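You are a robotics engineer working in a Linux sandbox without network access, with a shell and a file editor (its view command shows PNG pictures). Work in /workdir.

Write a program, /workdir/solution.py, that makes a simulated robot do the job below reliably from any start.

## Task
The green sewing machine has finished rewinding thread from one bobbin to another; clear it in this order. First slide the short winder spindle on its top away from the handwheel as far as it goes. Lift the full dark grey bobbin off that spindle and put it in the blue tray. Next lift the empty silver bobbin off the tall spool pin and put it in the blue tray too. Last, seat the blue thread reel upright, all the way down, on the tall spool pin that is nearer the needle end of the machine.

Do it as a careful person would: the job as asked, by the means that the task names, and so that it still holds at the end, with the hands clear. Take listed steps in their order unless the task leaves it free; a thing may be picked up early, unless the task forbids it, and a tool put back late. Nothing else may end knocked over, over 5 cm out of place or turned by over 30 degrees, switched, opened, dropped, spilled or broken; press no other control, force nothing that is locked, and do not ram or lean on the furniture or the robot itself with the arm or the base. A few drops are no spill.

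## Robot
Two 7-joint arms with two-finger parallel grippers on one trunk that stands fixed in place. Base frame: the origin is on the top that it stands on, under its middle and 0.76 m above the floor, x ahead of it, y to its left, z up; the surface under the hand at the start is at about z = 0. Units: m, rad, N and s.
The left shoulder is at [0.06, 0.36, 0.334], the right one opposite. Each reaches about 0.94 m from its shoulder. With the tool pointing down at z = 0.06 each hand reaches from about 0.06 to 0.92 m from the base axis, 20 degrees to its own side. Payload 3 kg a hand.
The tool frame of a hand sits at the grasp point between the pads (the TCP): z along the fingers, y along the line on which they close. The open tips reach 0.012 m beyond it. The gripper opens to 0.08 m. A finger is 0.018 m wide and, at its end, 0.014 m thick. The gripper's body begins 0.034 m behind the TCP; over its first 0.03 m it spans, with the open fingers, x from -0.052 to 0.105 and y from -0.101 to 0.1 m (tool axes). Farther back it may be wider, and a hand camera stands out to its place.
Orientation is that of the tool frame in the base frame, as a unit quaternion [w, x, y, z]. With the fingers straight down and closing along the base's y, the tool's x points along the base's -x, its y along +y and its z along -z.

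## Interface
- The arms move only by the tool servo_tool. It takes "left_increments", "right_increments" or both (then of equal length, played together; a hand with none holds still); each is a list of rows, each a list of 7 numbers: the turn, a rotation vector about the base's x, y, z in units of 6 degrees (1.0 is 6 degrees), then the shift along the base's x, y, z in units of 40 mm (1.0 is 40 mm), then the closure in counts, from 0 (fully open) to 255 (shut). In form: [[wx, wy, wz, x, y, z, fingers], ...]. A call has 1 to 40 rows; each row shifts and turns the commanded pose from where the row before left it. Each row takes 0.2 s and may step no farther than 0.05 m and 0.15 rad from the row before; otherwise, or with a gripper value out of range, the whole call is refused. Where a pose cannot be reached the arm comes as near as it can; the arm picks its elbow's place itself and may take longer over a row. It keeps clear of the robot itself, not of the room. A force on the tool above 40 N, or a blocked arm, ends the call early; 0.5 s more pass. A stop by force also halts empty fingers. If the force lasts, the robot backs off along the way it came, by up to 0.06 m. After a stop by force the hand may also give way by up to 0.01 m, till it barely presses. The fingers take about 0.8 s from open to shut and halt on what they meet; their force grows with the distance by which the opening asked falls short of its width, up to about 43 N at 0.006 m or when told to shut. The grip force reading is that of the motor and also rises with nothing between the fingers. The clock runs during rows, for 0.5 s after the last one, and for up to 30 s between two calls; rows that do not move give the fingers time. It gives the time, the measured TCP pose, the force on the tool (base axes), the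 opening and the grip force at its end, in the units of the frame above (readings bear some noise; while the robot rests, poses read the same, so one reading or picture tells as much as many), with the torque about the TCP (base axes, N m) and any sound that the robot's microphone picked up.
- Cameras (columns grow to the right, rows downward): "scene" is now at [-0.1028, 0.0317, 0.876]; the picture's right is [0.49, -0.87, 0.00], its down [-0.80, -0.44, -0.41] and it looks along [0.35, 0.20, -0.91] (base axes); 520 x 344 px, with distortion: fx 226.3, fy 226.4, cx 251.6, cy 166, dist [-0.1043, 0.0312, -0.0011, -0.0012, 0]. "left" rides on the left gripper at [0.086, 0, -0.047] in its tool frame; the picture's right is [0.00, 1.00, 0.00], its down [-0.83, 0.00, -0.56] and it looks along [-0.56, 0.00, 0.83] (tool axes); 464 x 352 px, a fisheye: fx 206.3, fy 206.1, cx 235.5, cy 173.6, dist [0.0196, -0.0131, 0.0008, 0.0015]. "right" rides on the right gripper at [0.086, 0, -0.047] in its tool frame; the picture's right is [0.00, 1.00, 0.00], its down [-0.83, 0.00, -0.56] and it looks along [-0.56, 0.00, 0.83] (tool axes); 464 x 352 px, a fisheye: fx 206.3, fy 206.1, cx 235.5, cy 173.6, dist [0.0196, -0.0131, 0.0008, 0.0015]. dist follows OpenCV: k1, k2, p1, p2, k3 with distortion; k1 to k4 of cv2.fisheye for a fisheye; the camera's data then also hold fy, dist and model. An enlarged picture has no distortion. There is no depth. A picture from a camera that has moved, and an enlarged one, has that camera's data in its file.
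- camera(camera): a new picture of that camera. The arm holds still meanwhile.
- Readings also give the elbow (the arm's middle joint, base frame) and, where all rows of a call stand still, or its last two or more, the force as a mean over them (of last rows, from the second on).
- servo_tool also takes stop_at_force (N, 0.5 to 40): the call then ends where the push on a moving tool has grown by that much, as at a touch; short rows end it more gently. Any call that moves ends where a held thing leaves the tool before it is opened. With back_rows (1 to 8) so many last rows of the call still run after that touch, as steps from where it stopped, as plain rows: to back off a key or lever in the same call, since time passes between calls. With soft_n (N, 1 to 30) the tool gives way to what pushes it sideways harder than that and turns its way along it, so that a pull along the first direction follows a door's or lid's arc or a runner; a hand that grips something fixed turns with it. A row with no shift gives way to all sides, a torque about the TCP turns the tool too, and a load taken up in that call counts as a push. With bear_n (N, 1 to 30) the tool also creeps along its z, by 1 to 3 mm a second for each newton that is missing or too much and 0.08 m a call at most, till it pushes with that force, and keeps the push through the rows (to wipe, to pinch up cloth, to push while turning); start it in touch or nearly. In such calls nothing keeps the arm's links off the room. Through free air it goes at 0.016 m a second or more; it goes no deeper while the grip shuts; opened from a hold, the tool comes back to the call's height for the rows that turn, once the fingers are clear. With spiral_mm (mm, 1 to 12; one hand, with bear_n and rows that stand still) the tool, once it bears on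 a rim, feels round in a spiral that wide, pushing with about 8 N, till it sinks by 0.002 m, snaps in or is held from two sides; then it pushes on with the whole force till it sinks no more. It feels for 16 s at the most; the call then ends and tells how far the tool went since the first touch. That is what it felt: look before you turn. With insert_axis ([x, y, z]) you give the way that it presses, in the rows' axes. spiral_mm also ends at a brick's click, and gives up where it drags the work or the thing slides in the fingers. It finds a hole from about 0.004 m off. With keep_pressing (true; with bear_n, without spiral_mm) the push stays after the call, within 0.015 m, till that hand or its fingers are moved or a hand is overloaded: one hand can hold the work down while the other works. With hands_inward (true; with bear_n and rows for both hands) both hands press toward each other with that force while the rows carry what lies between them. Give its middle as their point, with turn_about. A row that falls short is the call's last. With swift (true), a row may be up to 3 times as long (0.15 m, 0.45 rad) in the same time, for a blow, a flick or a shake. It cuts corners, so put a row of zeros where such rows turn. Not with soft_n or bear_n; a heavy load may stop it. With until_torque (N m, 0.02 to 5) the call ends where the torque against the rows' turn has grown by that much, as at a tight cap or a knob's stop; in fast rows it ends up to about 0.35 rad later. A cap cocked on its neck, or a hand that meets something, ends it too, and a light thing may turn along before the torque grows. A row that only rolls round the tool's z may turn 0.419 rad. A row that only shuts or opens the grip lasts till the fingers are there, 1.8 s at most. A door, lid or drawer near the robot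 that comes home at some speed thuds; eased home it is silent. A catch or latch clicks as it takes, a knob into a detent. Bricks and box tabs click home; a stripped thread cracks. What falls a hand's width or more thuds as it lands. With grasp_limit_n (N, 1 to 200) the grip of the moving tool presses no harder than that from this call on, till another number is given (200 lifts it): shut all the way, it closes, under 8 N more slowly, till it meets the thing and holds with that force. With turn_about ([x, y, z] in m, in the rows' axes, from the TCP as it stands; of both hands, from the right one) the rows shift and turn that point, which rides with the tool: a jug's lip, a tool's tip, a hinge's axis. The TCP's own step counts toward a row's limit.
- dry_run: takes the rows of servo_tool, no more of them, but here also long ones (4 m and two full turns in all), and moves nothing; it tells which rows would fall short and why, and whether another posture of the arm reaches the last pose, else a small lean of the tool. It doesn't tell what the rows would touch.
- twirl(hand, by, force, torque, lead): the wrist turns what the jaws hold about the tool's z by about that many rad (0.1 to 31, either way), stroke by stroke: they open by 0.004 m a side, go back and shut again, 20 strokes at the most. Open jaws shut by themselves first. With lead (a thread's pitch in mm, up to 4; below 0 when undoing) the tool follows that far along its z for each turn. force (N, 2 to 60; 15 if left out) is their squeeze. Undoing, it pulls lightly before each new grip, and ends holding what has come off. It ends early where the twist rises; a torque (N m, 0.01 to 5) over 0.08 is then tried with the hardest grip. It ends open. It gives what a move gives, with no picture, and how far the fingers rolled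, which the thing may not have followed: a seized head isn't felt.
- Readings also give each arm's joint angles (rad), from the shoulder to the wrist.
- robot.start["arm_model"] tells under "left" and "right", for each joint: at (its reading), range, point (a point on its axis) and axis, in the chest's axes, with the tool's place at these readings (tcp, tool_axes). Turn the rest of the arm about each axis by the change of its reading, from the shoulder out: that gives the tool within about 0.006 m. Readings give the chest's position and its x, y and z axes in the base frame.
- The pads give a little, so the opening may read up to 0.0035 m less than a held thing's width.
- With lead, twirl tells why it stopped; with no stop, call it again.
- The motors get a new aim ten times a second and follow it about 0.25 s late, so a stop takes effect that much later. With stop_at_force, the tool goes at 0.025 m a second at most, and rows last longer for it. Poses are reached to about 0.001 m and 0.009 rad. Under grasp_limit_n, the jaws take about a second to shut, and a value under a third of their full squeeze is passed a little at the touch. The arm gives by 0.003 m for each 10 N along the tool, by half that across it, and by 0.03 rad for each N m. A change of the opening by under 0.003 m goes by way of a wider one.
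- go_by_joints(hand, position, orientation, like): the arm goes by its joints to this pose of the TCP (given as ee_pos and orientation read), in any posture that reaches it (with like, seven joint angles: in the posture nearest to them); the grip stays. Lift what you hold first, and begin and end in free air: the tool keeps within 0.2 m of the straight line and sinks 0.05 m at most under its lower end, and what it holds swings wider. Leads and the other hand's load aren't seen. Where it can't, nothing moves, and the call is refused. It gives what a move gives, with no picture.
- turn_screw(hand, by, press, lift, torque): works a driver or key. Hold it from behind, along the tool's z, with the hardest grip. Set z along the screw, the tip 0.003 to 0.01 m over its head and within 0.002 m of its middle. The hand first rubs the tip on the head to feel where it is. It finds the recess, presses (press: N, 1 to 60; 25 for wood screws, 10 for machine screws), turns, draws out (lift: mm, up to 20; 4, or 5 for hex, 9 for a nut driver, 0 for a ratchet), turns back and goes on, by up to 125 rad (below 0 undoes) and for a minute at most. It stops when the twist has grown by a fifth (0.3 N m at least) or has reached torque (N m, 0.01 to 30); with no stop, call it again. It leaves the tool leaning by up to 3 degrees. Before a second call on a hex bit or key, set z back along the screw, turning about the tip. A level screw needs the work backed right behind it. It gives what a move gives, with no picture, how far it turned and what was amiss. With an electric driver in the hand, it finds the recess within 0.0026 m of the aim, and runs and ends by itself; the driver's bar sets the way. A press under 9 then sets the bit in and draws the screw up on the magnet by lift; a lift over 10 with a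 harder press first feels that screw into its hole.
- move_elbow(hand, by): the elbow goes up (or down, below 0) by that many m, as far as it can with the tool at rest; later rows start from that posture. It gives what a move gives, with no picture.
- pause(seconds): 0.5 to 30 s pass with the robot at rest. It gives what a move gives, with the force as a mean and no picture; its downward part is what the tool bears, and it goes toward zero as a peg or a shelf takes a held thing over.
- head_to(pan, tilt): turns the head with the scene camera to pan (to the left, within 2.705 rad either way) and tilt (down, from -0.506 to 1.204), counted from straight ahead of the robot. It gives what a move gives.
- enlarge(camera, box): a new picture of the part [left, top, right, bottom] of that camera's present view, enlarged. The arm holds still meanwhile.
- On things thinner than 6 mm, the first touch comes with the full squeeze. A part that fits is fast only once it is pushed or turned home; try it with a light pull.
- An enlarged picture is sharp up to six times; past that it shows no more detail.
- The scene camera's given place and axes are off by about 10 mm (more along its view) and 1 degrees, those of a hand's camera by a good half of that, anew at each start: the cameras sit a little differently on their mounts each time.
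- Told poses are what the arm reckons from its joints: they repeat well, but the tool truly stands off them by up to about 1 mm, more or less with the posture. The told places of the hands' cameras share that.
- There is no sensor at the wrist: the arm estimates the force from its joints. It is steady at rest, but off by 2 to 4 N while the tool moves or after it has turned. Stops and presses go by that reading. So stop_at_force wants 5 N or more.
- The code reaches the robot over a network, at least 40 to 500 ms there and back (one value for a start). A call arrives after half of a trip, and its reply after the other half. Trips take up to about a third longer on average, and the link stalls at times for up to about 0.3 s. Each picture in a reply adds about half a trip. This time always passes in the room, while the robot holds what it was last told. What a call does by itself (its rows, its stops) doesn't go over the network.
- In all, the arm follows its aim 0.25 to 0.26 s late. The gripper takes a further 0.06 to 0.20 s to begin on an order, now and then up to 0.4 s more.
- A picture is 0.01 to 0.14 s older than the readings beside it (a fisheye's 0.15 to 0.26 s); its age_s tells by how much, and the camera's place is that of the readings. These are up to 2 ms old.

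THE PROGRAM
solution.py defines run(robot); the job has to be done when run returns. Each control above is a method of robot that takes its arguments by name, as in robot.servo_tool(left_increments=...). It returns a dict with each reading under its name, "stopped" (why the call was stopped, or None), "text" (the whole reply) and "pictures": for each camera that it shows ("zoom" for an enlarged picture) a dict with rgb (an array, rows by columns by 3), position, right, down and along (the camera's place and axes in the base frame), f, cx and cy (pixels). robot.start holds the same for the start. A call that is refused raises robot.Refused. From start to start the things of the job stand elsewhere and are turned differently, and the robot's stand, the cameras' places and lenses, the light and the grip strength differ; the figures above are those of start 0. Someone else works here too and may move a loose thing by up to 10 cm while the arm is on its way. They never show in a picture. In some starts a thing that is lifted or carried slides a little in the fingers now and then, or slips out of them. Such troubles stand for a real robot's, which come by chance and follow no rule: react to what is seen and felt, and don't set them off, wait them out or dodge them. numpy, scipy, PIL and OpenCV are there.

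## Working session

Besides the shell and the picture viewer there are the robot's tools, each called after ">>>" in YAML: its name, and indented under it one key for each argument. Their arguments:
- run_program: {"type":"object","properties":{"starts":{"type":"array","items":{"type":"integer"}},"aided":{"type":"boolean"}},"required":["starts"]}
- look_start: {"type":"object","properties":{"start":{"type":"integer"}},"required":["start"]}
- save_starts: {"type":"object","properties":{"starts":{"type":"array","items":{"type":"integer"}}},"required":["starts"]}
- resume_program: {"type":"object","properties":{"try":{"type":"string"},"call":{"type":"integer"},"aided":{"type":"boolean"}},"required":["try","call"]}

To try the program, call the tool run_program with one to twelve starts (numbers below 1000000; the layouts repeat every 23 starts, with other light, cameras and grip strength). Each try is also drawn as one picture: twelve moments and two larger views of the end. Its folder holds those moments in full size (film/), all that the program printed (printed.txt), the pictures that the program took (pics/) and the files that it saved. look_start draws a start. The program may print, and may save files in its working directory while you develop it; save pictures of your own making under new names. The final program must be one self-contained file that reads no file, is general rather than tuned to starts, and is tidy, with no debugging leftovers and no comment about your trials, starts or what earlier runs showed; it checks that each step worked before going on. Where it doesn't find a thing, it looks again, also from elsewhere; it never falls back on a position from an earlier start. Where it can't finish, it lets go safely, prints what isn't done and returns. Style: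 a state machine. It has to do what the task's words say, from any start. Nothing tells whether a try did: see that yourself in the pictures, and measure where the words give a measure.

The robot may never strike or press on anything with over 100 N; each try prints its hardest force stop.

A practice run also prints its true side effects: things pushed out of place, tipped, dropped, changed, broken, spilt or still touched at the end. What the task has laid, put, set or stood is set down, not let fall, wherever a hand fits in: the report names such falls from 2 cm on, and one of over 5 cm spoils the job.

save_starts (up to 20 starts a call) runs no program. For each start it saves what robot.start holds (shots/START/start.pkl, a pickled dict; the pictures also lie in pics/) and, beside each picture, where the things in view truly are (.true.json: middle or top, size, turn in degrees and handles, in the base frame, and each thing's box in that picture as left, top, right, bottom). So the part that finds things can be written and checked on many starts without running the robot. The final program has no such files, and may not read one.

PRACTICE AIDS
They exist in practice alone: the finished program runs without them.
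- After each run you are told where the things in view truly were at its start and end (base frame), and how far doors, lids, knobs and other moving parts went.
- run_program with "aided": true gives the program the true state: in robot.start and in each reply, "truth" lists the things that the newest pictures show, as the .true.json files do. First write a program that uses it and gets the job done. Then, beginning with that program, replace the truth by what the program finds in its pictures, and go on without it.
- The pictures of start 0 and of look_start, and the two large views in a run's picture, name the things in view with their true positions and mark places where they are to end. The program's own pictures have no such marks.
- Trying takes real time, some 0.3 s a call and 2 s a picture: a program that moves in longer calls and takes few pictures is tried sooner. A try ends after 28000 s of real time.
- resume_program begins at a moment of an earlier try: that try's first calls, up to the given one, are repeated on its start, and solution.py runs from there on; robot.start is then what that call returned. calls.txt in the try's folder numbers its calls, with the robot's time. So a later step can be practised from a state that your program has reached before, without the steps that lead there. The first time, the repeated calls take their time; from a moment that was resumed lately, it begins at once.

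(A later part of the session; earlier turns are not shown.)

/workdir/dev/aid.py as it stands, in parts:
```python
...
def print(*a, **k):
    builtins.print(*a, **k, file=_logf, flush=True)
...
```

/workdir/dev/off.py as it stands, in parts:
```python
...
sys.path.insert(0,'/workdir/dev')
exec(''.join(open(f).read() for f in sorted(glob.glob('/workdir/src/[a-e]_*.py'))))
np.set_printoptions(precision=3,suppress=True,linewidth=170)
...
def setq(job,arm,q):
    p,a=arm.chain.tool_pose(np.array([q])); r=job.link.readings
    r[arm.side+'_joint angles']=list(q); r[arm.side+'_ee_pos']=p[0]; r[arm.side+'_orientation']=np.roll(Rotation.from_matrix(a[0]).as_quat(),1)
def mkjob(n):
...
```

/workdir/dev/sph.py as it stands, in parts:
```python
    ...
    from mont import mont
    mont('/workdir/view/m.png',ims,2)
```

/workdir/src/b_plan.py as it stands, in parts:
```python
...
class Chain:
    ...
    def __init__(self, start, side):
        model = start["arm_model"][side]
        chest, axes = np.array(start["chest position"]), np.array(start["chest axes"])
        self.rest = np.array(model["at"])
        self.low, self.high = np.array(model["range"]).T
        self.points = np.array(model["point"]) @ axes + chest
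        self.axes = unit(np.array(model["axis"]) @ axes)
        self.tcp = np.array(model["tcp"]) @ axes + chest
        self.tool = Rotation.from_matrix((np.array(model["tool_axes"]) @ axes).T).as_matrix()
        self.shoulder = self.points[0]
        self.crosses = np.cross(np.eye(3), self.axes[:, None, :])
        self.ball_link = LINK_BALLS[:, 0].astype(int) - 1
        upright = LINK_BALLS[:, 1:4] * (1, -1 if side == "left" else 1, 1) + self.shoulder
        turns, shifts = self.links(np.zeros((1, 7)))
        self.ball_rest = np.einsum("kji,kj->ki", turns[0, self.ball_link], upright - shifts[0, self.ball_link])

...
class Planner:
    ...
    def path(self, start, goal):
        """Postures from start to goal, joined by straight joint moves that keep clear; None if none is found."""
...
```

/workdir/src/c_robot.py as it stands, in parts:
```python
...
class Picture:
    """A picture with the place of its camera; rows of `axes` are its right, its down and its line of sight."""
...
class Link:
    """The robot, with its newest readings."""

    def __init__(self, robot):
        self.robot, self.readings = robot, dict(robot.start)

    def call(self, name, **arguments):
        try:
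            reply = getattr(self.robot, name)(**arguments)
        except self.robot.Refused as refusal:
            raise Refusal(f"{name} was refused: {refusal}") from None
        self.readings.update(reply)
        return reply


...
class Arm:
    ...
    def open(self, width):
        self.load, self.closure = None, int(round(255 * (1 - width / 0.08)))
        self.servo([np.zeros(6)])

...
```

>>> run_program:
  starts: [3,4,6,8,10,11,12,19]
  aided: true

```text
start 3: the program ran to its end; ended at 147 s after 108 calls; force stops 0; side effects: none; picture: runs/018_start3/film.png
truly, at the start (base frame, m): bobbin middle [0.312, 0.229, 0.287], turned 0.0 degrees; blue bobbin tray top [0.18, 0.07, 0.003], turned 85.0 degrees; empty bobbin middle [0.34, 0.402, 0.285], turned 0.0 degrees; thread reel middle [0.017, 0.162, 0.028], turned -81.0 degrees; green sewing machine left spool pin top [0.34, 0.402, 0.279], turned -90.0 degrees; green sewing machine carry grip middle [0.318, 0.338, 0.28], turned to -0.0 degrees (shut 0.0, open 90.0); green sewing machine handwheel middle [0.32, 0.187, 0.218], turned to -0.0 degrees (shut 0.0, open 360.0); green sewing machine tension dial middle [0.265, 0.433, 0.228], turned to 60.0 degrees (shut 0.0, open 180.0); green sewing machine stitch length slider middle [0.264, 0.279, 0.223], slid to 0.022 (shut 0.0, open 0.033); green sewing machine run button middle [0.268, 0.433, 0.203], slid to -0.0 (shut 0.0, open 0.003)
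truly, at the end (base frame, m): bobbin middle [0.18, 0.073, 0.01], turned 35.0 degrees; blue bobbin tray top [0.18, 0.07, 0.003], turned 85.0 degrees; empty bobbin middle [0.183, 0.103, 0.01], turned -44.0 degrees; thread reel middle [0.017, 0.164, 0.028], turned -90.0 degrees; bobbin middle [0.165, 0.045, 0.01], turned 0.0 degrees; bobbin tray middle [0.18, 0.07, 0.011], turned 85.0 degrees; green sewing machine reverse lever middle [0.259, 0.218, 0.102], slid to -0.0 (shut 0.0, open 0.012); green sewing machine power switch middle [0.287, 0.186, 0.032], slid to 0.0 (shut 0.0, open 0.008); green sewing machine handwheel middle [0.32, 0.187, 0.218], turned to 0.0 degrees (shut 0.0, open 360.0); green sewing machine middle [0.317, 0.386, 0.172], turned -90.0 degrees; green sewing machine tension dial middle [0.265, 0.433, 0.228], turned to 60.0 degrees (shut 0.0, open 180.0); green sewing machine bobbin cover middle [0.274, 0.492, 0.074], slid to 0.0 (shut 0.0, open 0.027); green machine cord middle [0.417, 0.05, 0.015]; cotton cloth middle [0.254, -0.186, 0.017], its own corners [[0.141, -0.303, 0.017], [0.357, -0.302, 0.017], [0.358, -0.082, 0.017], [0.142, -0.083, 0.017]], 100% lying open; pressing board middle [0.25, -0.19, 0.008], turned 0.0 degrees; green sewing machine presser foot middle [0.31, 0.494, 0.111], slid to 0.007 (shut 0.0, open 0.007)
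truly, parts that move: green sewing machine carry grip turns from 0 (shut) to 90 (open) degrees: -0 at the start, -0 to -0 on the way, -0 at the end; green sewing machine handwheel turns from 0 (shut) to 360 (open) degrees: -0 at the start, -0 to -0 on the way, 0 at the end; green sewing machine tension dial turns from 0 (shut) to 180 (open) degrees: 60 at the start, 60 to 60 on the way, 60 at the end; green sewing machine stitch length slider slides from 0 (shut) to 33 (open) mm: 22 at the start, 22 to 22 on the way, 22 at the end; green sewing machine run button slides from 0 (shut) to 3 (open) mm: -0 at the start, -0 to -0 on the way, -0 at the end; green sewing machine presser foot slides from 0 (shut) to 7 (open) mm: 7 at the start, 7 to 7 on the way, 7 at the end; green sewing machine stitch dial turns from 0 (shut) to 250 (open) degrees: 0 at the start, 0 to 0 on the way, 0 at the end; green sewing machine bobbin cover slides from 0 (shut) to 27 (open) mm: 0 at the start, 0 to 0 on the way, 0 at the end

start 4: the program ran to its end; ended at 227 s after 130 calls; force stops 0; side effects: none; picture: runs/018_start4/film.png
truly, at the start (base frame, m): bobbin middle [0.362, 0.179, 0.287], turned 0.0 degrees; blue bobbin tray top [0.23, 0.02, 0.003], turned 85.0 degrees; empty bobbin middle [0.39, 0.352, 0.285], turned 0.0 degrees; thread reel middle [0.356, 0.073, 0.028], turned -147.0 degrees; green sewing machine left spool pin top [0.39, 0.352, 0.279], turned -90.0 degrees; green sewing machine handwheel middle [0.37, 0.137, 0.218], turned to -0.0 degrees (shut 0.0, open 360.0); green sewing machine carry grip middle [0.368, 0.288, 0.28], turned to -0.0 degrees (shut 0.0, open 90.0); green sewing machine stitch length slider middle [0.314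, 0.229, 0.223], slid to 0.022 (shut 0.0, open 0.033); green sewing machine tension dial middle [0.315, 0.383, 0.228], turned to 60.0 degrees (shut 0.0, open 180.0); green sewing machine run button middle [0.318, 0.383, 0.203], slid to -0.0 (shut 0.0, open 0.003); green sewing machine stitch dial middle [0.31, 0.224, 0.135], turned to 0.0 degrees (shut 0.0, open 250.0); green sewing machine reverse lever middle [0.309, 0.168, 0.102], slid to -0.0 (shut 0.0, open 0.012)
truly, at the end (base frame, m): bobbin middle [0.231, 0.024, 0.01], turned -47.0 degrees; blue bobbin tray top [0.23, 0.02, 0.003], turned 85.0 degrees; empty bobbin middle [0.233, 0.053, 0.01], turned -95.0 degrees; thread reel middle [0.391, 0.352, 0.307], turned -25.0 degrees; green sewing machine left spool pin top [0.39, 0.352, 0.279], turned -90.0 degrees; green sewing machine presser foot lever middle [0.433, 0.442, 0.151], turned to 69.7 degrees (shut 0.0, open 70.0); lid middle [0.565, 0.64, 0.069], turned -90.0 degrees; green sewing machine tension dial middle [0.315, 0.383, 0.228], turned to 60.0 degrees (shut 0.0, open 180.0); green sewing machine carry grip middle [0.368, 0.288, 0.28], turned to -0.0 degrees (shut 0.0, open 90.0); thread cone middle [0.485, 0.67, 0.048], turned 0.0 degrees; button jar middle [0.565, 0.64, 0.037], turned -90.0 degrees; green sewing machine presser foot middle [0.36, 0.444, 0.111], slid to 0.007 (shut 0.0, open 0.007)
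truly, parts that move: green sewing machine handwheel turns from 0 (shut) to 360 (open) degrees: -0 at the start, -0 to -0 on the way, 0 at the end; green sewing machine carry grip turns from 0 (shut) to 90 (open) degrees: -0 at the start, -0 to -0 on the way, -0 at the end; green sewing machine stitch length slider slides from 0 (shut) to 33 (open) mm: 22 at the start, 22 to 22 on the way, 22 at the end; green sewing machine tension dial turns from 0 (shut) to 180 (open) degrees: 60 at the start, 60 to 60 on the way, 60 at the end; green sewing machine run button slides from 0 (shut) to 3 (open) mm: -0 at the start, -0 to -0 on the way, -0 at the end; green sewing machine stitch dial turns from 0 (shut) to 250 (open) degrees: 0 at the start, 0 to 0 on the way, 0 at the end; green sewing machine reverse lever slides from 0 (shut) to 12 (open) mm: -0 at the start, -0 to -0 on the way, -0 at the end; green sewing machine presser foot slides from 0 (shut) to 7 (open) mm: 7 at the start, 7 to 7 on the way, 7 at the end

start 6: the program ran to its end; ended at 128 s after 105 calls; force stops 0; side effects: none; picture: runs/018_start6/film.png
truly, at the start (base frame, m): bobbin middle [0.362, 0.129, 0.287], turned 0.0 degrees; blue bobbin tray top [0.23, -0.03, 0.003], turned 85.0 degrees; empty bobbin middle [0.39, 0.302, 0.285], turned 0.0 degrees; thread reel middle [0.191, 0.078, 0.028], turned 143.0 degrees; green sewing machine left spool pin top [0.39, 0.302, 0.279], turned -90.0 degrees; green sewing machine carry grip middle [0.368, 0.238, 0.28], turned to -0.0 degrees (shut 0.0, open 90.0); green sewing machine tension dial middle [0.315, 0.333, 0.228], turned to 60.0 degrees (shut 0.0, open 180.0); green sewing machine handwheel middle [0.37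, 0.087, 0.218], turned to -0.0 degrees (shut 0.0, open 360.0); green sewing machine stitch length slider middle [0.314, 0.179, 0.223], slid to 0.022 (shut 0.0, open 0.033)
truly, at the end (base frame, m): bobbin middle [0.231, -0.026, 0.01], turned -6.0 degrees; blue bobbin tray top [0.23, -0.03, 0.003], turned 85.0 degrees; empty bobbin middle [0.237, 0.001, 0.01], turned -118.0 degrees; thread reel middle [0.192, 0.08, 0.028], turned 148.0 degrees; green sewing machine reverse lever middle [0.309, 0.118, 0.102], slid to -0.0 (shut 0.0, open 0.012); bobbin tray middle [0.23, -0.03, 0.011], turned 85.0 degrees; green sewing machine stitch dial middle [0.31, 0.174, 0.135], turned to 0.0 degrees (shut 0.0, open 250.0); green sewing machine power switch middle [0.337, 0.086, 0.032], slid to 0.0 (shut 0.0, open 0.008); bobbin middle [0.215, -0.055, 0.01], turned 0.0 degrees; green sewing machine stitch length slider middle [0.314, 0.179, 0.223], slid to 0.022 (shut 0.0, open 0.033); green sewing machine handwheel middle [0.37, 0.087, 0.218], turned to -0.0 degrees (shut 0.0, open 360.0); green sewing machine middle [0.367, 0.286, 0.172], turned -90.0 degrees; green sewing machine winder shaft middle [0.362, 0.14, 0.283], turned to 8.3 degrees (shut 0.0, open 360.0); green sewing machine carry grip middle [0.368, 0.238, 0.28], turned to -0.0 degrees (shut 0.0, open 90.0); green machine cord middle [0.467, -0.05, 0.015]; green sewing machine bobbin cover middle [0.324, 0.392, 0.074], slid to 0.0 (shut 0.0, open 0.027)
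truly, parts that move: green sewing machine carry grip turns from 0 (shut) to 90 (open) degrees: -0 at the start, -0 to -0 on the way, -0 at the end; green sewing machine tension dial turns from 0 (shut) to 180 (open) degrees: 60 at the start, 60 to 60 on the way, 60 at the end; green sewing machine handwheel turns from 0 (shut) to 360 (open) degrees: -0 at the start, -0 to -0 on the way, -0 at the end; green sewing machine stitch length slider slides from 0 (shut) to 33 (open) mm: 22 at the start, 22 to 22 on the way, 22 at the end; green sewing machine presser foot slides from 0 (shut) to 7 (open) mm: 7 at the start, 7 to 7 on the way, 7 at the end; green sewing machine run button slides from 0 (shut) to 3 (open) mm: -0 at the start, -0 to -0 on the way, -0 at the end; green sewing machine stitch dial turns from 0 (shut) to 250 (open) degrees: 0 at the start, 0 to 0 on the way, 0 at the end; green sewing machine bobbin cover slides from 0 (shut) to 27 (open) mm: 0 at the start, 0 to 0 on the way, 0 at the end

start 8: the program ran to its end; ended at 204 s after 126 calls; force stops 0; side effects: none; picture: runs/018_start8/film.png
truly, at the start (base frame, m): bobbin middle [0.362, 0.129, 0.287], turned 0.0 degrees; blue bobbin tray top [0.23, -0.03, 0.003], turned 85.0 degrees; empty bobbin middle [0.39, 0.302, 0.285], turned 0.0 degrees; thread reel middle [0.086, 0.093, 0.028], turned -35.0 degrees; green sewing machine left spool pin top [0.39, 0.302, 0.279], turned -90.0 degrees; green sewing machine carry grip middle [0.368, 0.238, 0.28], turned to -0.0 degrees (shut 0.0, open 90.0); green sewing machine tension dial middle [0.315, 0.333, 0.228], turned to 60.0 degrees (shut 0.0, open 180.0); green sewing machine handwheel middle [0.37, 0.087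, 0.218], turned to -0.0 degrees (shut 0.0, open 360.0); green sewing machine stitch length slider middle [0.314, 0.179, 0.223], slid to 0.022 (shut 0.0, open 0.033)
truly, at the end (base frame, m): bobbin middle [0.231, -0.026, 0.01], turned -5.0 degrees; blue bobbin tray top [0.23, -0.03, 0.003], turned 85.0 degrees; empty bobbin middle [0.233, 0.003, 0.01], turned -95.0 degrees; thread reel middle [0.389, 0.302, 0.307], turned -25.0 degrees; green sewing machine left spool pin top [0.39, 0.302, 0.279], turned -90.0 degrees; lid middle [0.565, 0.59, 0.069], turned -90.0 degrees; green sewing machine presser foot lever middle [0.433, 0.392, 0.151], turned to 69.8 degrees (shut 0.0, open 70.0); thread cone middle [0.485, 0.62, 0.048], turned 0.0 degrees; button jar middle [0.565, 0.59, 0.037], turned -90.0 degrees; green sewing machine tension dial middle [0.316, 0.333, 0.228], turned to 60.0 degrees (shut 0.0, open 180.0); green sewing machine carry grip middle [0.368, 0.238, 0.28], turned to -0.0 degrees (shut 0.0, open 90.0); thread reel middle [0.545, 0.71, 0.028], turned 0.0 degrees
truly, parts that move: green sewing machine carry grip turns from 0 (shut) to 90 (open) degrees: -0 at the start, -0 to -0 on the way, -0 at the end; green sewing machine tension dial turns from 0 (shut) to 180 (open) degrees: 60 at the start, 60 to 60 on the way, 60 at the end; green sewing machine handwheel turns from 0 (shut) to 360 (open) degrees: -0 at the start, -0 to -0 on the way, -0 at the end; green sewing machine stitch length slider slides from 0 (shut) to 33 (open) mm: 22 at the start, 22 to 22 on the way, 22 at the end; green sewing machine presser foot slides from 0 (shut) to 7 (open) mm: 7 at the start, 7 to 7 on the way, 7 at the end; green sewing machine run button slides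 from 0 (shut) to 3 (open) mm: -0 at the start, -0 to -0 on the way, -0 at the end; green sewing machine stitch dial turns from 0 (shut) to 250 (open) degrees: 0 at the start, 0 to 0 on the way, 0 at the end; green sewing machine reverse lever slides from 0 (shut) to 12 (open) mm: -0 at the start, -0 to -0 on the way, -0 at the end

start 10: the program ran to its end; ended at 213 s after 158 calls; force stops 0; side effects: none; picture: runs/018_start10/film.png
truly, at the start (base frame, m): bobbin middle [0.362, 0.129, 0.287], turned 0.0 degrees; blue bobbin tray top [0.23, -0.03, 0.003], turned 85.0 degrees; empty bobbin middle [0.39, 0.302, 0.285], turned 0.0 degrees; thread reel middle [0.251, 0.105, 0.028], turned 34.0 degrees; green sewing machine left spool pin top [0.39, 0.302, 0.279], turned -90.0 degrees; green sewing machine carry grip middle [0.368, 0.238, 0.28], turned to -0.0 degrees (shut 0.0, open 90.0); green sewing machine tension dial middle [0.315, 0.333, 0.228], turned to 60.0 degrees (shut 0.0, open 180.0); green sewing machine handwheel middle [0.37, 0.087, 0.218], turned to -0.0 degrees (shut 0.0, open 360.0); green sewing machine stitch length slider middle [0.314, 0.179, 0.223], slid to 0.022 (shut 0.0, open 0.033); green sewing machine presser foot lever middle [0.433, 0.392, 0.151], turned to 70.0 degrees (shut 0.0, open 70.0)
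truly, at the end (base frame, m): bobbin middle [0.231, -0.026, 0.01], turned -4.0 degrees; blue bobbin tray top [0.23, -0.031, 0.003], turned 85.0 degrees; empty bobbin middle [0.234, 0.002, 0.01], turned -95.0 degrees; thread reel middle [0.391, 0.302, 0.307], turned -159.0 degrees; green sewing machine left spool pin top [0.39, 0.302, 0.279], turned -90.0 degrees; lid middle [0.565, 0.59, 0.069], turned -90.0 degrees; green sewing machine presser foot lever middle [0.433, 0.392, 0.151], turned to 69.8 degrees (shut 0.0, open 70.0); thread cone middle [0.485, 0.62, 0.048], turned 0.0 degrees; button jar middle [0.565, 0.59, 0.037], turned -90.0 degrees; green sewing machine tension dial middle [0.315, 0.333, 0.228], turned to 60.0 degrees (shut 0.0, open 180.0); green sewing machine carry grip middle [0.368, 0.238, 0.28], turned to -0.0 degrees (shut 0.0, open 90.0); thread reel middle [0.545, 0.71, 0.028], turned 0.0 degrees
truly, parts that move: green sewing machine carry grip turns from 0 (shut) to 90 (open) degrees: -0 at the start, -0 to -0 on the way, -0 at the end; green sewing machine tension dial turns from 0 (shut) to 180 (open) degrees: 60 at the start, 60 to 60 on the way, 60 at the end; green sewing machine handwheel turns from 0 (shut) to 360 (open) degrees: -0 at the start, -0 to -0 on the way, -0 at the end; green sewing machine stitch length slider slides from 0 (shut) to 33 (open) mm: 22 at the start, 22 to 22 on the way, 22 at the end; green sewing machine presser foot lever turns from 0 (shut) to 70 (open) degrees: 70 at the start, 69.8 to 70 on the way, 69.8 at the end; green sewing machine run button slides from 0 (shut) to 3 (open) mm: -0 at the start, -0 to -0 on the way, -0 at the end; green sewing machine stitch dial turns from 0 (shut) to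 250 (open) degrees: 0 at the start, 0 to 0 on the way, 0 at the end; green sewing machine presser foot slides from 0 (shut) to 7 (open) mm: 7 at the start, 7 to 7 on the way, 7 at the end

start 11: the program ran to its end; ended at 171 s after 132 calls; force stops 0; side effects: none; picture: runs/018_start11/film.png
truly, at the start (base frame, m): bobbin middle [0.312, 0.229, 0.287], turned 0.0 degrees; blue bobbin tray top [0.18, 0.07, 0.003], turned 85.0 degrees; empty bobbin middle [0.34, 0.402, 0.285], turned 0.0 degrees; thread reel middle [0.039, 0.188, 0.028], turned 106.0 degrees; green sewing machine left spool pin top [0.34, 0.402, 0.279], turned -90.0 degrees; green sewing machine carry grip middle [0.318, 0.338, 0.28], turned to -0.0 degrees (shut 0.0, open 90.0); green sewing machine tension dial middle [0.265, 0.433, 0.228], turned to 60.0 degrees (shut 0.0, open 180.0); green sewing machine handwheel middle [0.32, 0.187, 0.218], turned to -0.0 degrees (shut 0.0, open 360.0)
truly, at the end (base frame, m): bobbin middle [0.181, 0.074, 0.01], turned 15.0 degrees; blue bobbin tray top [0.18, 0.07, 0.003], turned 85.0 degrees; empty bobbin middle [0.183, 0.102, 0.01], turned -85.0 degrees; thread reel middle [0.339, 0.402, 0.307], turned 171.0 degrees; green sewing machine left spool pin top [0.34, 0.402, 0.279], turned -90.0 degrees; green sewing machine presser foot lever middle [0.383, 0.492, 0.151], turned to 69.8 degrees (shut 0.0, open 70.0); green sewing machine carry grip middle [0.318, 0.338, 0.28], turned to -0.0 degrees (shut 0.0, open 90.0); lid middle [0.515, 0.69, 0.069], turned -90.0 degrees; green sewing machine tension dial middle [0.265, 0.433, 0.228], turned to 60.0 degrees (shut 0.0, open 180.0); button jar middle [0.515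, 0.69, 0.037], turned -90.0 degrees
truly, parts that move: green sewing machine carry grip turns from 0 (shut) to 90 (open) degrees: -0 at the start, -0 to -0 on the way, -0 at the end; green sewing machine tension dial turns from 0 (shut) to 180 (open) degrees: 60 at the start, 60 to 60 on the way, 60 at the end; green sewing machine handwheel turns from 0 (shut) to 360 (open) degrees: -0 at the start, -0 to -0 on the way, -0 at the end; green sewing machine presser foot lever turns from 0 (shut) to 70 (open) degrees: 70 at the start, 69.8 to 70 on the way, 69.8 at the end; green sewing machine presser foot slides from 0 (shut) to 7 (open) mm: 7 at the start, 7 to 7 on the way, 7 at the end; green sewing machine bobbin winder slides from 0 (shut) to 11 (open) mm: 11 at the start, -0 to 11 on the way, 0 at the end; green sewing machine run button slides from 0 (shut) to 3 (open) mm: -0 at the start, -0 to -0 on the way, -0 at the end; green sewing machine stitch length slider slides from 0 (shut) to 33 (open) mm: 22 at the start, 22 to 22 on the way, 22 at the end

start 12: the program ran to its end; ended at 212 s after 129 calls; force stops 0; side effects: none; picture: runs/018_start12/film.png
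truly, at the start (base frame, m): bobbin middle [0.362, 0.179, 0.287], turned 0.0 degrees; blue bobbin tray top [0.23, 0.02, 0.003], turned 85.0 degrees; empty bobbin middle [0.39, 0.352, 0.285], turned 0.0 degrees; thread reel middle [0.112, 0.205, 0.028], turned 21.0 degrees; green sewing machine left spool pin top [0.39, 0.352, 0.279], turned -90.0 degrees; green sewing machine carry grip middle [0.368, 0.288, 0.28], turned to -0.0 degrees (shut 0.0, open 90.0); green sewing machine tension dial middle [0.315, 0.383, 0.228], turned to 60.0 degrees (shut 0.0, open 180.0); green sewing machine stitch length slider middle [0.314, 0.229, 0.223], slid to 0.022 (shut 0.0, open 0.033); green sewing machine handwheel middle [0.37, 0.137, 0.218], turned to -0.0 degrees (shut 0.0, open 360.0); green sewing machine middle [0.367, 0.336, 0.172], turned -90.0 degrees
truly, at the end (base frame, m): bobbin middle [0.23, 0.024, 0.01], turned -6.0 degrees; blue bobbin tray top [0.23, 0.02, 0.003], turned 85.0 degrees; empty bobbin middle [0.233, 0.053, 0.01], turned -95.0 degrees; thread reel middle [0.39, 0.352, 0.307], turned 94.0 degrees; green sewing machine left spool pin top [0.39, 0.352, 0.279], turned -90.0 degrees; green sewing machine presser foot lever middle [0.433, 0.442, 0.151], turned to 69.8 degrees (shut 0.0, open 70.0); lid middle [0.565, 0.64, 0.069], turned -90.0 degrees; green sewing machine tension dial middle [0.315, 0.383, 0.228], turned to 60.0 degrees (shut 0.0, open 180.0); green sewing machine carry grip middle [0.368, 0.288, 0.28], turned to -0.0 degrees (shut 0.0, open 90.0); thread cone middle [0.485, 0.67, 0.048], turned 0.0 degrees; button jar middle [0.565, 0.64, 0.037], turned -90.0 degrees; green sewing machine presser foot middle [0.36, 0.444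, 0.111], slid to 0.007 (shut 0.0, open 0.007)
truly, parts that move: green sewing machine carry grip turns from 0 (shut) to 90 (open) degrees: -0 at the start, -0 to -0 on the way, -0 at the end; green sewing machine tension dial turns from 0 (shut) to 180 (open) degrees: 60 at the start, 60 to 60 on the way, 60 at the end; green sewing machine stitch length slider slides from 0 (shut) to 33 (open) mm: 22 at the start, 22 to 22 on the way, 22 at the end; green sewing machine handwheel turns from 0 (shut) to 360 (open) degrees: -0 at the start, -0 to -0 on the way, 0 at the end; green sewing machine run button slides from 0 (shut) to 3 (open) mm: -0 at the start, -0 to -0 on the way, -0 at the end; green sewing machine presser foot slides from 0 (shut) to 7 (open) mm: 7 at the start, 7 to 7 on the way, 7 at the end; green sewing machine stitch dial turns from 0 (shut) to 250 (open) degrees: 0 at the start, 0 to 0 on the way, 0 at the end; green sewing machine bobbin cover slides from 0 (shut) to 27 (open) mm: 0 at the start, 0 to 0 on the way, 0 at the end

start 19: the program ran to its end; ended at 167 s after 127 calls; force stops 0; side effects: none; picture: runs/018_start19/film.png
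truly, at the start (base frame, m): green sewing machine bobbin winder middle [0.312, 0.229, 0.278], slid to 0.011 (shut 0.0, open 0.011); bobbin middle [0.312, 0.229, 0.287], turned 0.0 degrees; blue bobbin tray top [0.18, 0.07, 0.003], turned 85.0 degrees; empty bobbin middle [0.34, 0.402, 0.285], turned 0.0 degrees; thread reel middle [0.28, 0.107, 0.028], turned -61.0 degrees; green sewing machine left spool pin top [0.34, 0.402, 0.279], turned -90.0 degrees; green sewing machine carry grip middle [0.318, 0.338, 0.28], turned to -0.0 degrees (shut 0.0, open 90.0); green sewing machine tension dial middle [0.265, 0.433, 0.228], turned to 60.0 degrees (shut 0.0, open 180.0); green sewing machine presser foot lever middle [0.383, 0.492, 0.151], turned to 70.0 degrees (shut 0.0, open 70.0); green sewing machine stitch length slider middle [0.264, 0.279, 0.223], slid to 0.022 (shut 0.0, open 0.033); green sewing machine handwheel middle [0.32, 0.187, 0.218], turned to -0.0 degrees (shut 0.0, open 360.0); green sewing machine middle [0.317, 0.386, 0.172], turned -90.0 degrees
truly, at the end (base frame, m): bobbin middle [0.179, 0.074, 0.01], turned 5.0 degrees; blue bobbin tray top [0.179, 0.071, 0.003], turned 85.0 degrees; empty bobbin middle [0.182, 0.104, 0.01], turned -115.0 degrees; thread reel middle [0.34, 0.403, 0.307], turned -5.0 degrees; green sewing machine left spool pin top [0.34, 0.402, 0.279], turned -90.0 degrees; green sewing machine carry grip middle [0.318, 0.338, 0.28], turned to -0.0 degrees (shut 0.0, open 90.0); lid middle [0.515, 0.69, 0.069], turned -90.0 degrees; green sewing machine tension dial middle [0.265, 0.433, 0.228], turned to 60.0 degrees (shut 0.0, open 180.0); button jar middle [0.515, 0.69, 0.037], turned -90.0 degrees
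truly, parts that move: green sewing machine bobbin winder slides from 0 (shut) to 11 (open) mm: 11 at the start, -0 to 11 on the way, 0 at the end; green sewing machine carry grip turns from 0 (shut) to 90 (open) degrees: -0 at the start, -0 to -0 on the way, -0 at the end; green sewing machine tension dial turns from 0 (shut) to 180 (open) degrees: 60 at the start, 60 to 60 on the way, 60 at the end; green sewing machine presser foot lever turns from 0 (shut) to 70 (open) degrees: 70 at the start, 69.8 to 70 on the way, 69.8 at the end; green sewing machine stitch length slider slides from 0 (shut) to 33 (open) mm: 22 at the start, 22 to 22 on the way, 22 at the end; green sewing machine handwheel turns from 0 (shut) to 360 (open) degrees: -0 at the start, -0 to -0 on the way, 0 at the end; green sewing machine run button slides from 0 (shut) to 3 (open) mm: -0 at the start, -0 to -0 on the way, -0 at the end; green sewing machine stitch dial turns from 0 (shut) to 250 (open) degrees: 0 at the start, 0 to 0 on the way, 0 at the end
```

```bash
cd /workdir && for s in 3 6; do echo == $s; tail -n 14 runs/018_start$s/log.txt | cut -c1-260; done; grep -h -E "^(survey|slide|lift|stow|take|move|seat)[a-z_]*:" runs/018_*/log.txt; grep -h "set True\|set False\|entered\|spiral \|seated " runs/018_*/log.txt | cut -c1-150
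```

```text
== 3
[96.7] reach left yaw -85 lean 40.0 room 0.013 [ 0.4   0.05  0.82  2.62 -0.22  1.18 -0.1 ] F[1.0, 3.8, -1.1] w0.0192/0.08
[96.7] up 0.00 margin 0.030 path 1 F[1.0, 3.8, -1.1] w0.0192/0.08
[100.9] reach left yaw -85 lean 40.0 room 0.013 [ 0.51  0.32  0.65  2.59 -0.43  1.04  0.09] F[0.8, 5.1, -1.0] w0.0192/0.08
[106.0] set True [ 0.0003 -0.0005  0.0012] F[-1.2, -0.9, 0.0] w0.0192/0.08
[109.2] take_reel F[-0.3, -0.2, -1.6] w0.0282/0.08
[109.2] up 0.00 margin 0.030 path 2 F[-0.3, -0.2, -1.6] w0.0282/0.08
    reel {'name': 'thread reel', 'centre': [0.017, 0.162, 0.028], 'size': [0.029, 0.029, 0.056], 'yaw': -81.0, 'tilt': 0, 'foot_top_z': [0.0, 0.056]}
[117.9] up 0.00 margin 0.012 path 2 F[1.3, -6.9, 1.1] w0.0282/0.08
[134.9] reach left yaw -23 lean 15.0 room 0.015 [ 1.24  0.11  0.13  2.78 -2.66 -0.45 -2.62] F[1.6, -6.3, 0.5] w0.0282/0.08
    reel {'name': 'thread reel', 'centre': [0.017, 0.162, 0.028], 'size': [0.029, 0.029, 0.056], 'yaw': -81.0, 'tilt': 0, 'foot_top_z': [0.0, 0.056]}
    reel {'name': 'thread reel', 'centre': [0.017, 0.162, 0.028], 'size': [0.029, 0.029, 0.056], 'yaw': -81.0, 'tilt': 0, 'foot_top_z': [0.0, 0.056]}
[144.9] gripped F[0.8, 0.7, -0.6] w0.0277/0.08
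    servo_tool t 147.2 stopped stopped in row 8 (left hand): the held thing left the tool; the commanded pose is now the measured one {}
take_reel: the reel is no longer between the fingers
== 6
[87.0] reach left yaw -95 lean 40.0 room 0.015 [ 0.67  0.33  0.57  2.27 -0.43  1.31 -0.11] F[5.6, 1.1, -1.2] w0.0182/0.08
[87.0] up 0.00 margin 0.030 path 1 F[5.6, 1.1, -1.2] w0.0182/0.08
[90.4] reach left yaw -95 lean 40.0 room 0.015 [ 0.72  0.5   0.5   2.24 -0.53  1.2  -0.03] F[5.8, 1.6, -1.2] w0.0182/0.08
[94.9] set True [0.0003 0.     0.0014] F[-0.5, 0.0, -0.4] w0.0182/0.08
[97.9] take_reel F[-0.4, 0.9, -0.7] w0.0282/0.08
[97.9] up 0.00 margin 0.030 path 2 F[-0.4, 0.9, -0.7] w0.0282/0.08
    reel {'name': 'thread reel', 'centre': [0.191, 0.078, 0.028], 'size': [0.029, 0.029, 0.056], 'yaw': 143.0, 'tilt': 0, 'foot_top_z': [0.0, 0.056]}
[105.3] up 0.00 margin 0.030 path 2 F[-4.2, -0.3, 1.0] w0.0282/0.08
[116.9] reach left yaw -110 lean 25.0 room 0.025 [-0.42  0.41  1.57  2.72 -0.84  1.02 -0.02] F[0.0, -0.5, 1.6] w0.0282/0.08
    reel {'name': 'thread reel', 'centre': [0.191, 0.078, 0.028], 'size': [0.029, 0.029, 0.056], 'yaw': 143.0, 'tilt': 0, 'foot_top_z': [0.0, 0.056]}
    reel {'name': 'thread reel', 'centre': [0.191, 0.078, 0.028], 'size': [0.029, 0.029, 0.056], 'yaw': 143.0, 'tilt': 0, 'foot_top_z': [0.0, 0.056]}
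[125.8] gripped F[0.3, -0.1, 0.3] w0.0272/0.08
    servo_tool t 128.4 stopped stopped in row 8 (left hand): the held thing left the tool; the commanded pose is now the measured one {}
take_reel: the reel is no longer between the fingers
take_reel: the reel is no longer between the fingers
take_reel: the reel is no longer between the fingers
[55.9] set True [ 0.0008 -0.0003  0.001 ] F[-0.7, 0.1, 0.9] w0.0195/0.0801
[89.4] set True [ 0.0011 -0.0007  0.0012] F[0.8, 0.5, 0.5] w0.0192/0.0801
[148.4] set True [ 0.0007 -0.0006  0.0002] F[0.5, -0.7, 0.4] w0.0273/0.0801
[200.8] entered False [ 0.0002 -0.0002 -0.0104] F[-1.2, 0.2, 0.6] w0.0265/0.0801
[205.6] seated True [ 0.0005 -0.0005 -0.0637] F[0.8, 0.4, -0.1] w0.0265/0.0801
[57.5] set True [ 0.0003 -0.0006  0.0013] F[2.3, 1.0, -0.5] w0.0195/0.0799
[98.1] set True [ 0.0003 -0.0006  0.0005] F[0.1, 1.5, 0.0] w0.0192/0.0799
[153.5] entered True [-0.0004 -0.0007  0.0002] F[-0.5, -0.3, 2.2] w0.028/0.0799
[162.0] spiral [-0.0003 -0.0003 -0.0577] F[0.4, -1.1, 0.3] w0.028/0.0799
[163.6] seated True [-0.0003 -0.0003 -0.0637] F[-1.0, 1.3, 0.2] w0.028/0.0799
[77.1] set True [-0.0001  0.0004  0.0001] F[-0.2, -0.4, 1.1] w0.0197/0.0801
[126.2] set True [0.0006 0.0004 0.0014] F[0.6, 0.3, 1.1] w0.0194/0.0801
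[199.6] entered False [ 0.0002  0.     -0.0099] F[-0.3, 0.3, 0.6] w0.0286/0.0801
[204.8] seated True [ 0.0005 -0.0002 -0.0642] F[0.7, 0.4, 1.8] w0.0286/0.0801
[57.6] set True [-0.001  -0.0004  0.0011] F[0.8, -0.5, -0.2] w0.0196/0.08
[97.2] set True [-0.001   0.      0.0013] F[-2.3, -0.9, 1.4] w0.0192/0.08
[147.8] entered True [0.0006 0.0001 0.0005] F[0.9, 0.1, 1.2] w0.0284/0.08
[158.4] spiral [-0.0008  0.0002 -0.0592] F[-1.1, 0.7, -1.3] w0.0284/0.08
[159.8] seated True [-0.0001  0.0004 -0.0636] F[0.2, 0.2, 4.4] w0.0284/0.08
[65.5] set True [ 0.0005 -0.001   0.0011] F[0.8, -0.2, -0.6] w0.0182/0.08
[106.0] set True [ 0.0003 -0.0005  0.0012] F[-1.2, -0.9, 0.0] w0.0192/0.08
[80.5] set True [0.0003 0.     0.0006] F[-0.5, -2.5, 0.7] w0.0195/0.0799
[130.3] set True [-0.0005 -0.0005  0.0013] F[1.1, -0.4, -0.4] w0.0192/0.0799
[205.2] entered True [ 0.0008 -0.0003  0.0004] F[-0.4, 0.1, 1.5] w0.0265/0.0799
[216.5] spiral [-0.0005 -0.     -0.0517] F[0.7, 0.2, 0.1] w0.0265/0.0799
[218.7] seated True [ 0.0001  0.0001 -0.0633] F[-0.4, 0.2, 2.2] w0.0265/0.0799
[58.2] set True [ 0.0005 -0.0002  0.0007] F[0.0, -0.2, 0.6] w0.0195/0.08
[94.9] set True [0.0003 0.     0.0014] F[-0.5, 0.0, -0.4] w0.0182/0.08
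[74.9] set True [0.0004 0.0002 0.0015] F[-1.3, 0.5, -0.2] w0.0196/0.0801
[120.8] set True [-0.0001  0.0002  0.0005] F[-1.3, 1.6, -0.5] w0.0194/0.0801
[191.7] entered False [-0.0003  0.0002 -0.0097] F[0.0, -1.6, -2.9] w0.0269/0.0801
[196.8] seated True [ 0.     -0.     -0.0638] F[-0.7, 2.7, 2.8] w0.0267/0.0801
```

```bash
cd /workdir && cat > dev/ds.py <<'EOF'
"""dataset helpers"""
import glob, pickle, os, sys, importlib.util, numpy as np, cv2
np.set_printoptions(precision=4, suppress=True, linewidth=170)
def lib(*names):
    ns = {}
    src = "".join(open(f"/workdir/src/{n}").read() for n in (names or [f for f in sorted(os.listdir("/workdir/src")) if f[0] in "abcd" and f.endswith(".py")]))
    open("/workdir/dev/_lib.py", "w").write(src)
    spec = importlib.util.spec_from_file_location("_lib", "/workdir/dev/_lib.py"); m = importlib.util.module_from_spec(spec); sys.modules["_lib"] = m; spec.loader.exec_module(m)
    return m
def load(f):
    r = pickle.load(open(f, "rb")); r["data"]["rgb"] = cv2.imdecode(r["data"]["rgb"], -1); r["file"] = f
    r["run"] = f.split("/")[-2]; r["name"] = r["run"] + "/" + f.split("/")[-1][:-4]
    return r
def files(tag, runs="01[678]_*"):
    out = []
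    for pat in runs.split(","):
        out += sorted(glob.glob(f"/workdir/runs/{pat}/p*_{tag}.pkl"))
    return out
def pic(L, r, error=None):
    d = r["data"]; pos, axes = np.array(d["position"]), np.array([d["right"], d["down"], d["along"]])
    if error is not None:
        return L.Picture(d, pos + error[3:] @ axes, L.Rotation.from_rotvec(error[:3]).as_matrix() @ axes)
    return L.Picture(d, pos, axes)
def side(r):
    p = np.array(r["data"]["position"])
    return min(("left", "right"), key=lambda s: np.linalg.norm(p - r["readings"][s + "_ee_pos"]))
def pose(L, r, s=None):
    s = s or side(r)
    return np.array(r["readings"][s + "_ee_pos"]), L.Rotation.from_quat(np.roll(r["readings"][s + "_orientation"], -1)).as_matrix()
def sheet(images, cols, size, labels=None, out="/workdir/view/m.png"):
    tiles = []
    for i, im in enumerate(images):
        im = np.clip(im, 0, 255).astype(np.uint8)
        if im.ndim == 2: im = np.dstack([im] * 3)
        k = size / max(im.shape[:2]); im = cv2.resize(im, None, fx=k, fy=k, interpolation=cv2.INTER_AREA if k < 1 else cv2.INTER_LINEAR)
        tiles.append(np.ascontiguousarray(im))
    h, w = max(t.shape[0] for t in tiles), max(t.shape[1] for t in tiles)
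    rows = (len(tiles) + cols - 1) // cols
    big = np.zeros((rows * (h + 2), cols * (w + 2), 3), np.uint8)
    for i, t in enumerate(tiles):
        if labels: cv2.putText(t, labels[i], (3, 12), 0, .4, (255, 0, 0), 1)
        y, x = i // cols * (h + 2), i % cols * (w + 2); big[y:y + t.shape[0], x:x + t.shape[1]] = t
    cv2.imwrite(out, big[..., ::-1])
EOF
cat > dev/v1.py <<'EOF'
import sys; sys.path.insert(0,'dev')
from ds import *
fs = sorted(glob.glob('runs/018_start10/p*.pkl'))
rs=[load(f) for f in fs]
print([(r['name'][-12:], r['data']['rgb'].shape[:2]) for r in rs])
sheet([r['data']['rgb'] for r in rs], 7, 250, [r['name'].split('/')[1] for r in rs])
EOF
python3 dev/v1.py
```

```text
[('t10/p01_room', (344, 520)), ('10/p02_table', (347, 520)), ('t10/p03_deck', (352, 464)), ('/p04_fingers', (464, 464)), ('t10/p05_over', (352, 464)), ('t10/p06_mark', (464, 464)), ('t10/p07_mark', (464, 464)), ('t10/p08_mark', (464, 464)), ('9_fullbobbin', (464, 464)), ('0_fullbobbin', (464, 464)), ('t10/p11_slid', (464, 464)), ('0/p12_lifted', (464, 464)), ('10/p13_table', (347, 520)), ('t10/p14_tray', (352, 464)), ('p15_trayzoom', (464, 464)), ('t10/p16_tray', (352, 464)), ('p17_trayzoom', (464, 464)), ('0/p18_stowed', (464, 464)), ('_emptybobbin', (464, 464)), ('_emptybobbin', (464, 464)), ('0/p21_lifted', (464, 464)), ('10/p22_table', (347, 520)), ('t10/p23_tray', (352, 464)), ('p24_trayzoom', (464, 464)), ('t10/p25_tray', (352, 464)), ('p26_trayzoom', (464, 464)), ('0/p27_stowed', (464, 464)), ('10/p28_table', (347, 520)), ('p29_reelwide', (352, 464)), ('t10/p30_reel', (464, 464)), ('t10/p31_reel', (464, 464)), ('p32_heldreel', (464, 464)), ('p33_heldreel', (464, 464)), ('10/p34_table', (347, 520)), ('p35_reelwide', (352, 464)), ('t10/p36_reel', (464, 464)), ('t10/p37_reel', (464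, 464)), ('p38_heldreel', (464, 464)), ('10/p39_align', (464, 464)), ('p40_alignpin', (464, 464)), ('p41_heldreel', (464, 464)), ('10/p42_above', (464, 464)), ('0/p43_seated', (464, 464))]
```

View /workdir/view/m.png

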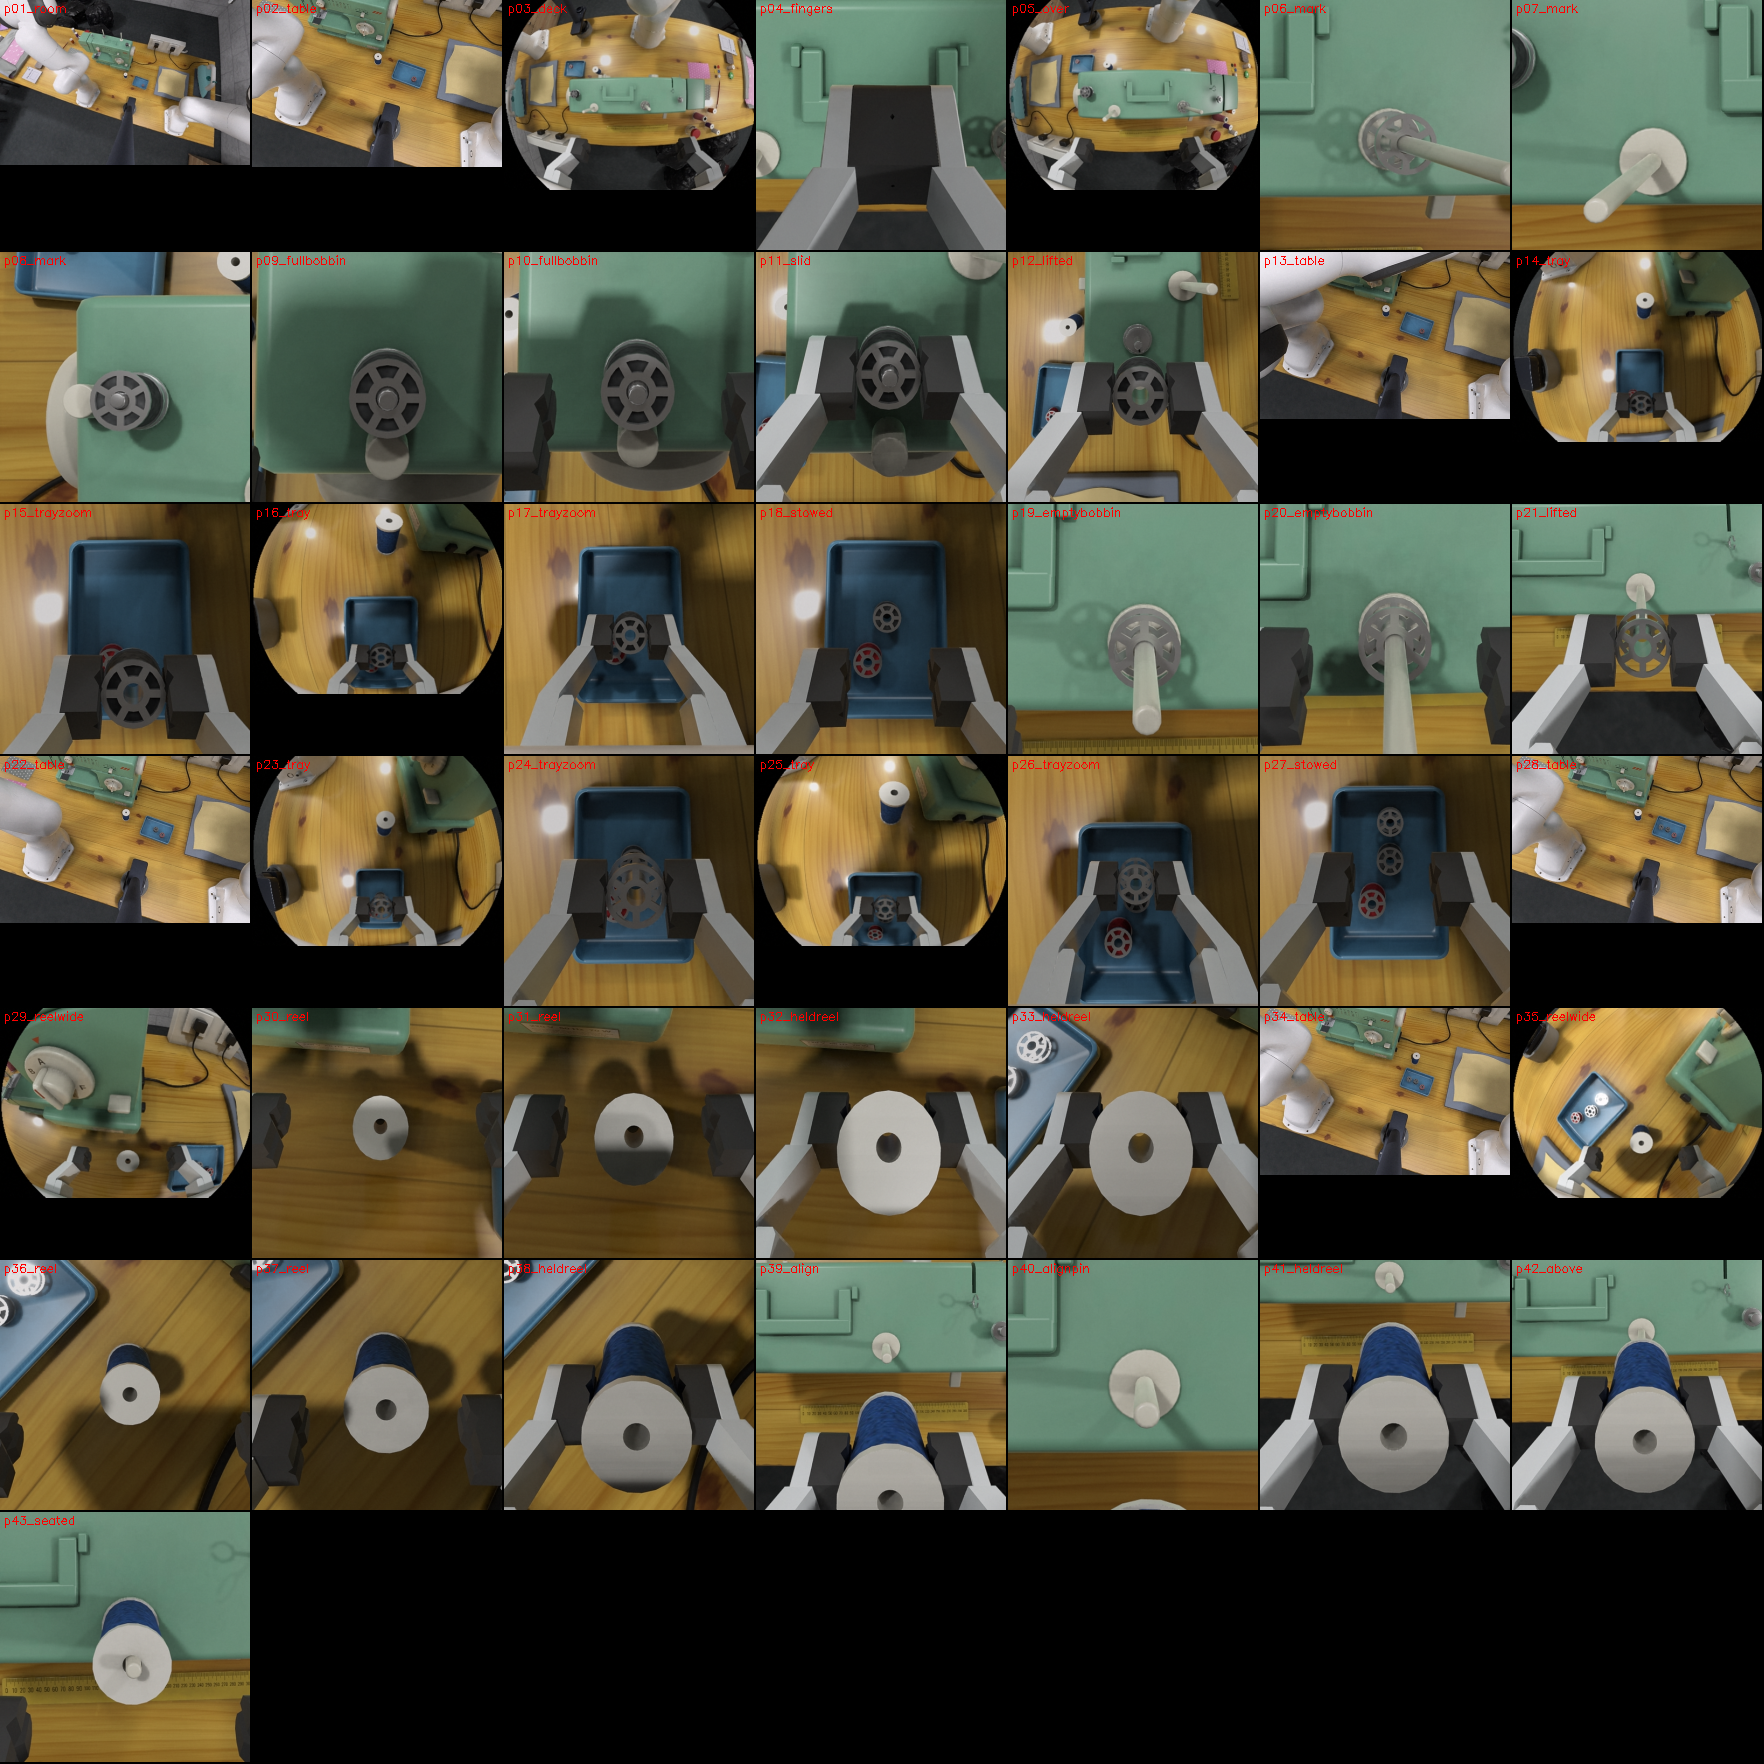

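```bash
cd /workdir && cat > dev/v2.py <<'EOF'
import sys; sys.path.insert(0,'dev')
from ds import *
tag, cols, size = sys.argv[1], int(sys.argv[2]), int(sys.argv[3])
runs = sys.argv[4] if len(sys.argv) > 4 else "01[678]_*"
nth = int(sys.argv[5]) if len(sys.argv) > 5 else None
fs = files(tag, runs)
if nth is not None:
    by = {}
    for f in fs: by.setdefault(f.split('/')[-2], []).append(f)
    fs = [v[nth] for v in by.values() if len(v) > max(nth, -nth - 1)]
rs=[load(f) for f in fs]
sheet([r['data']['rgb'] for r in rs], cols, size, [r['name'].replace('start','')[1:].split('_'+tag)[0] for r in rs])
print(len(rs))
EOF
python3 dev/v2.py fingers 7 200
```

```text
20
```

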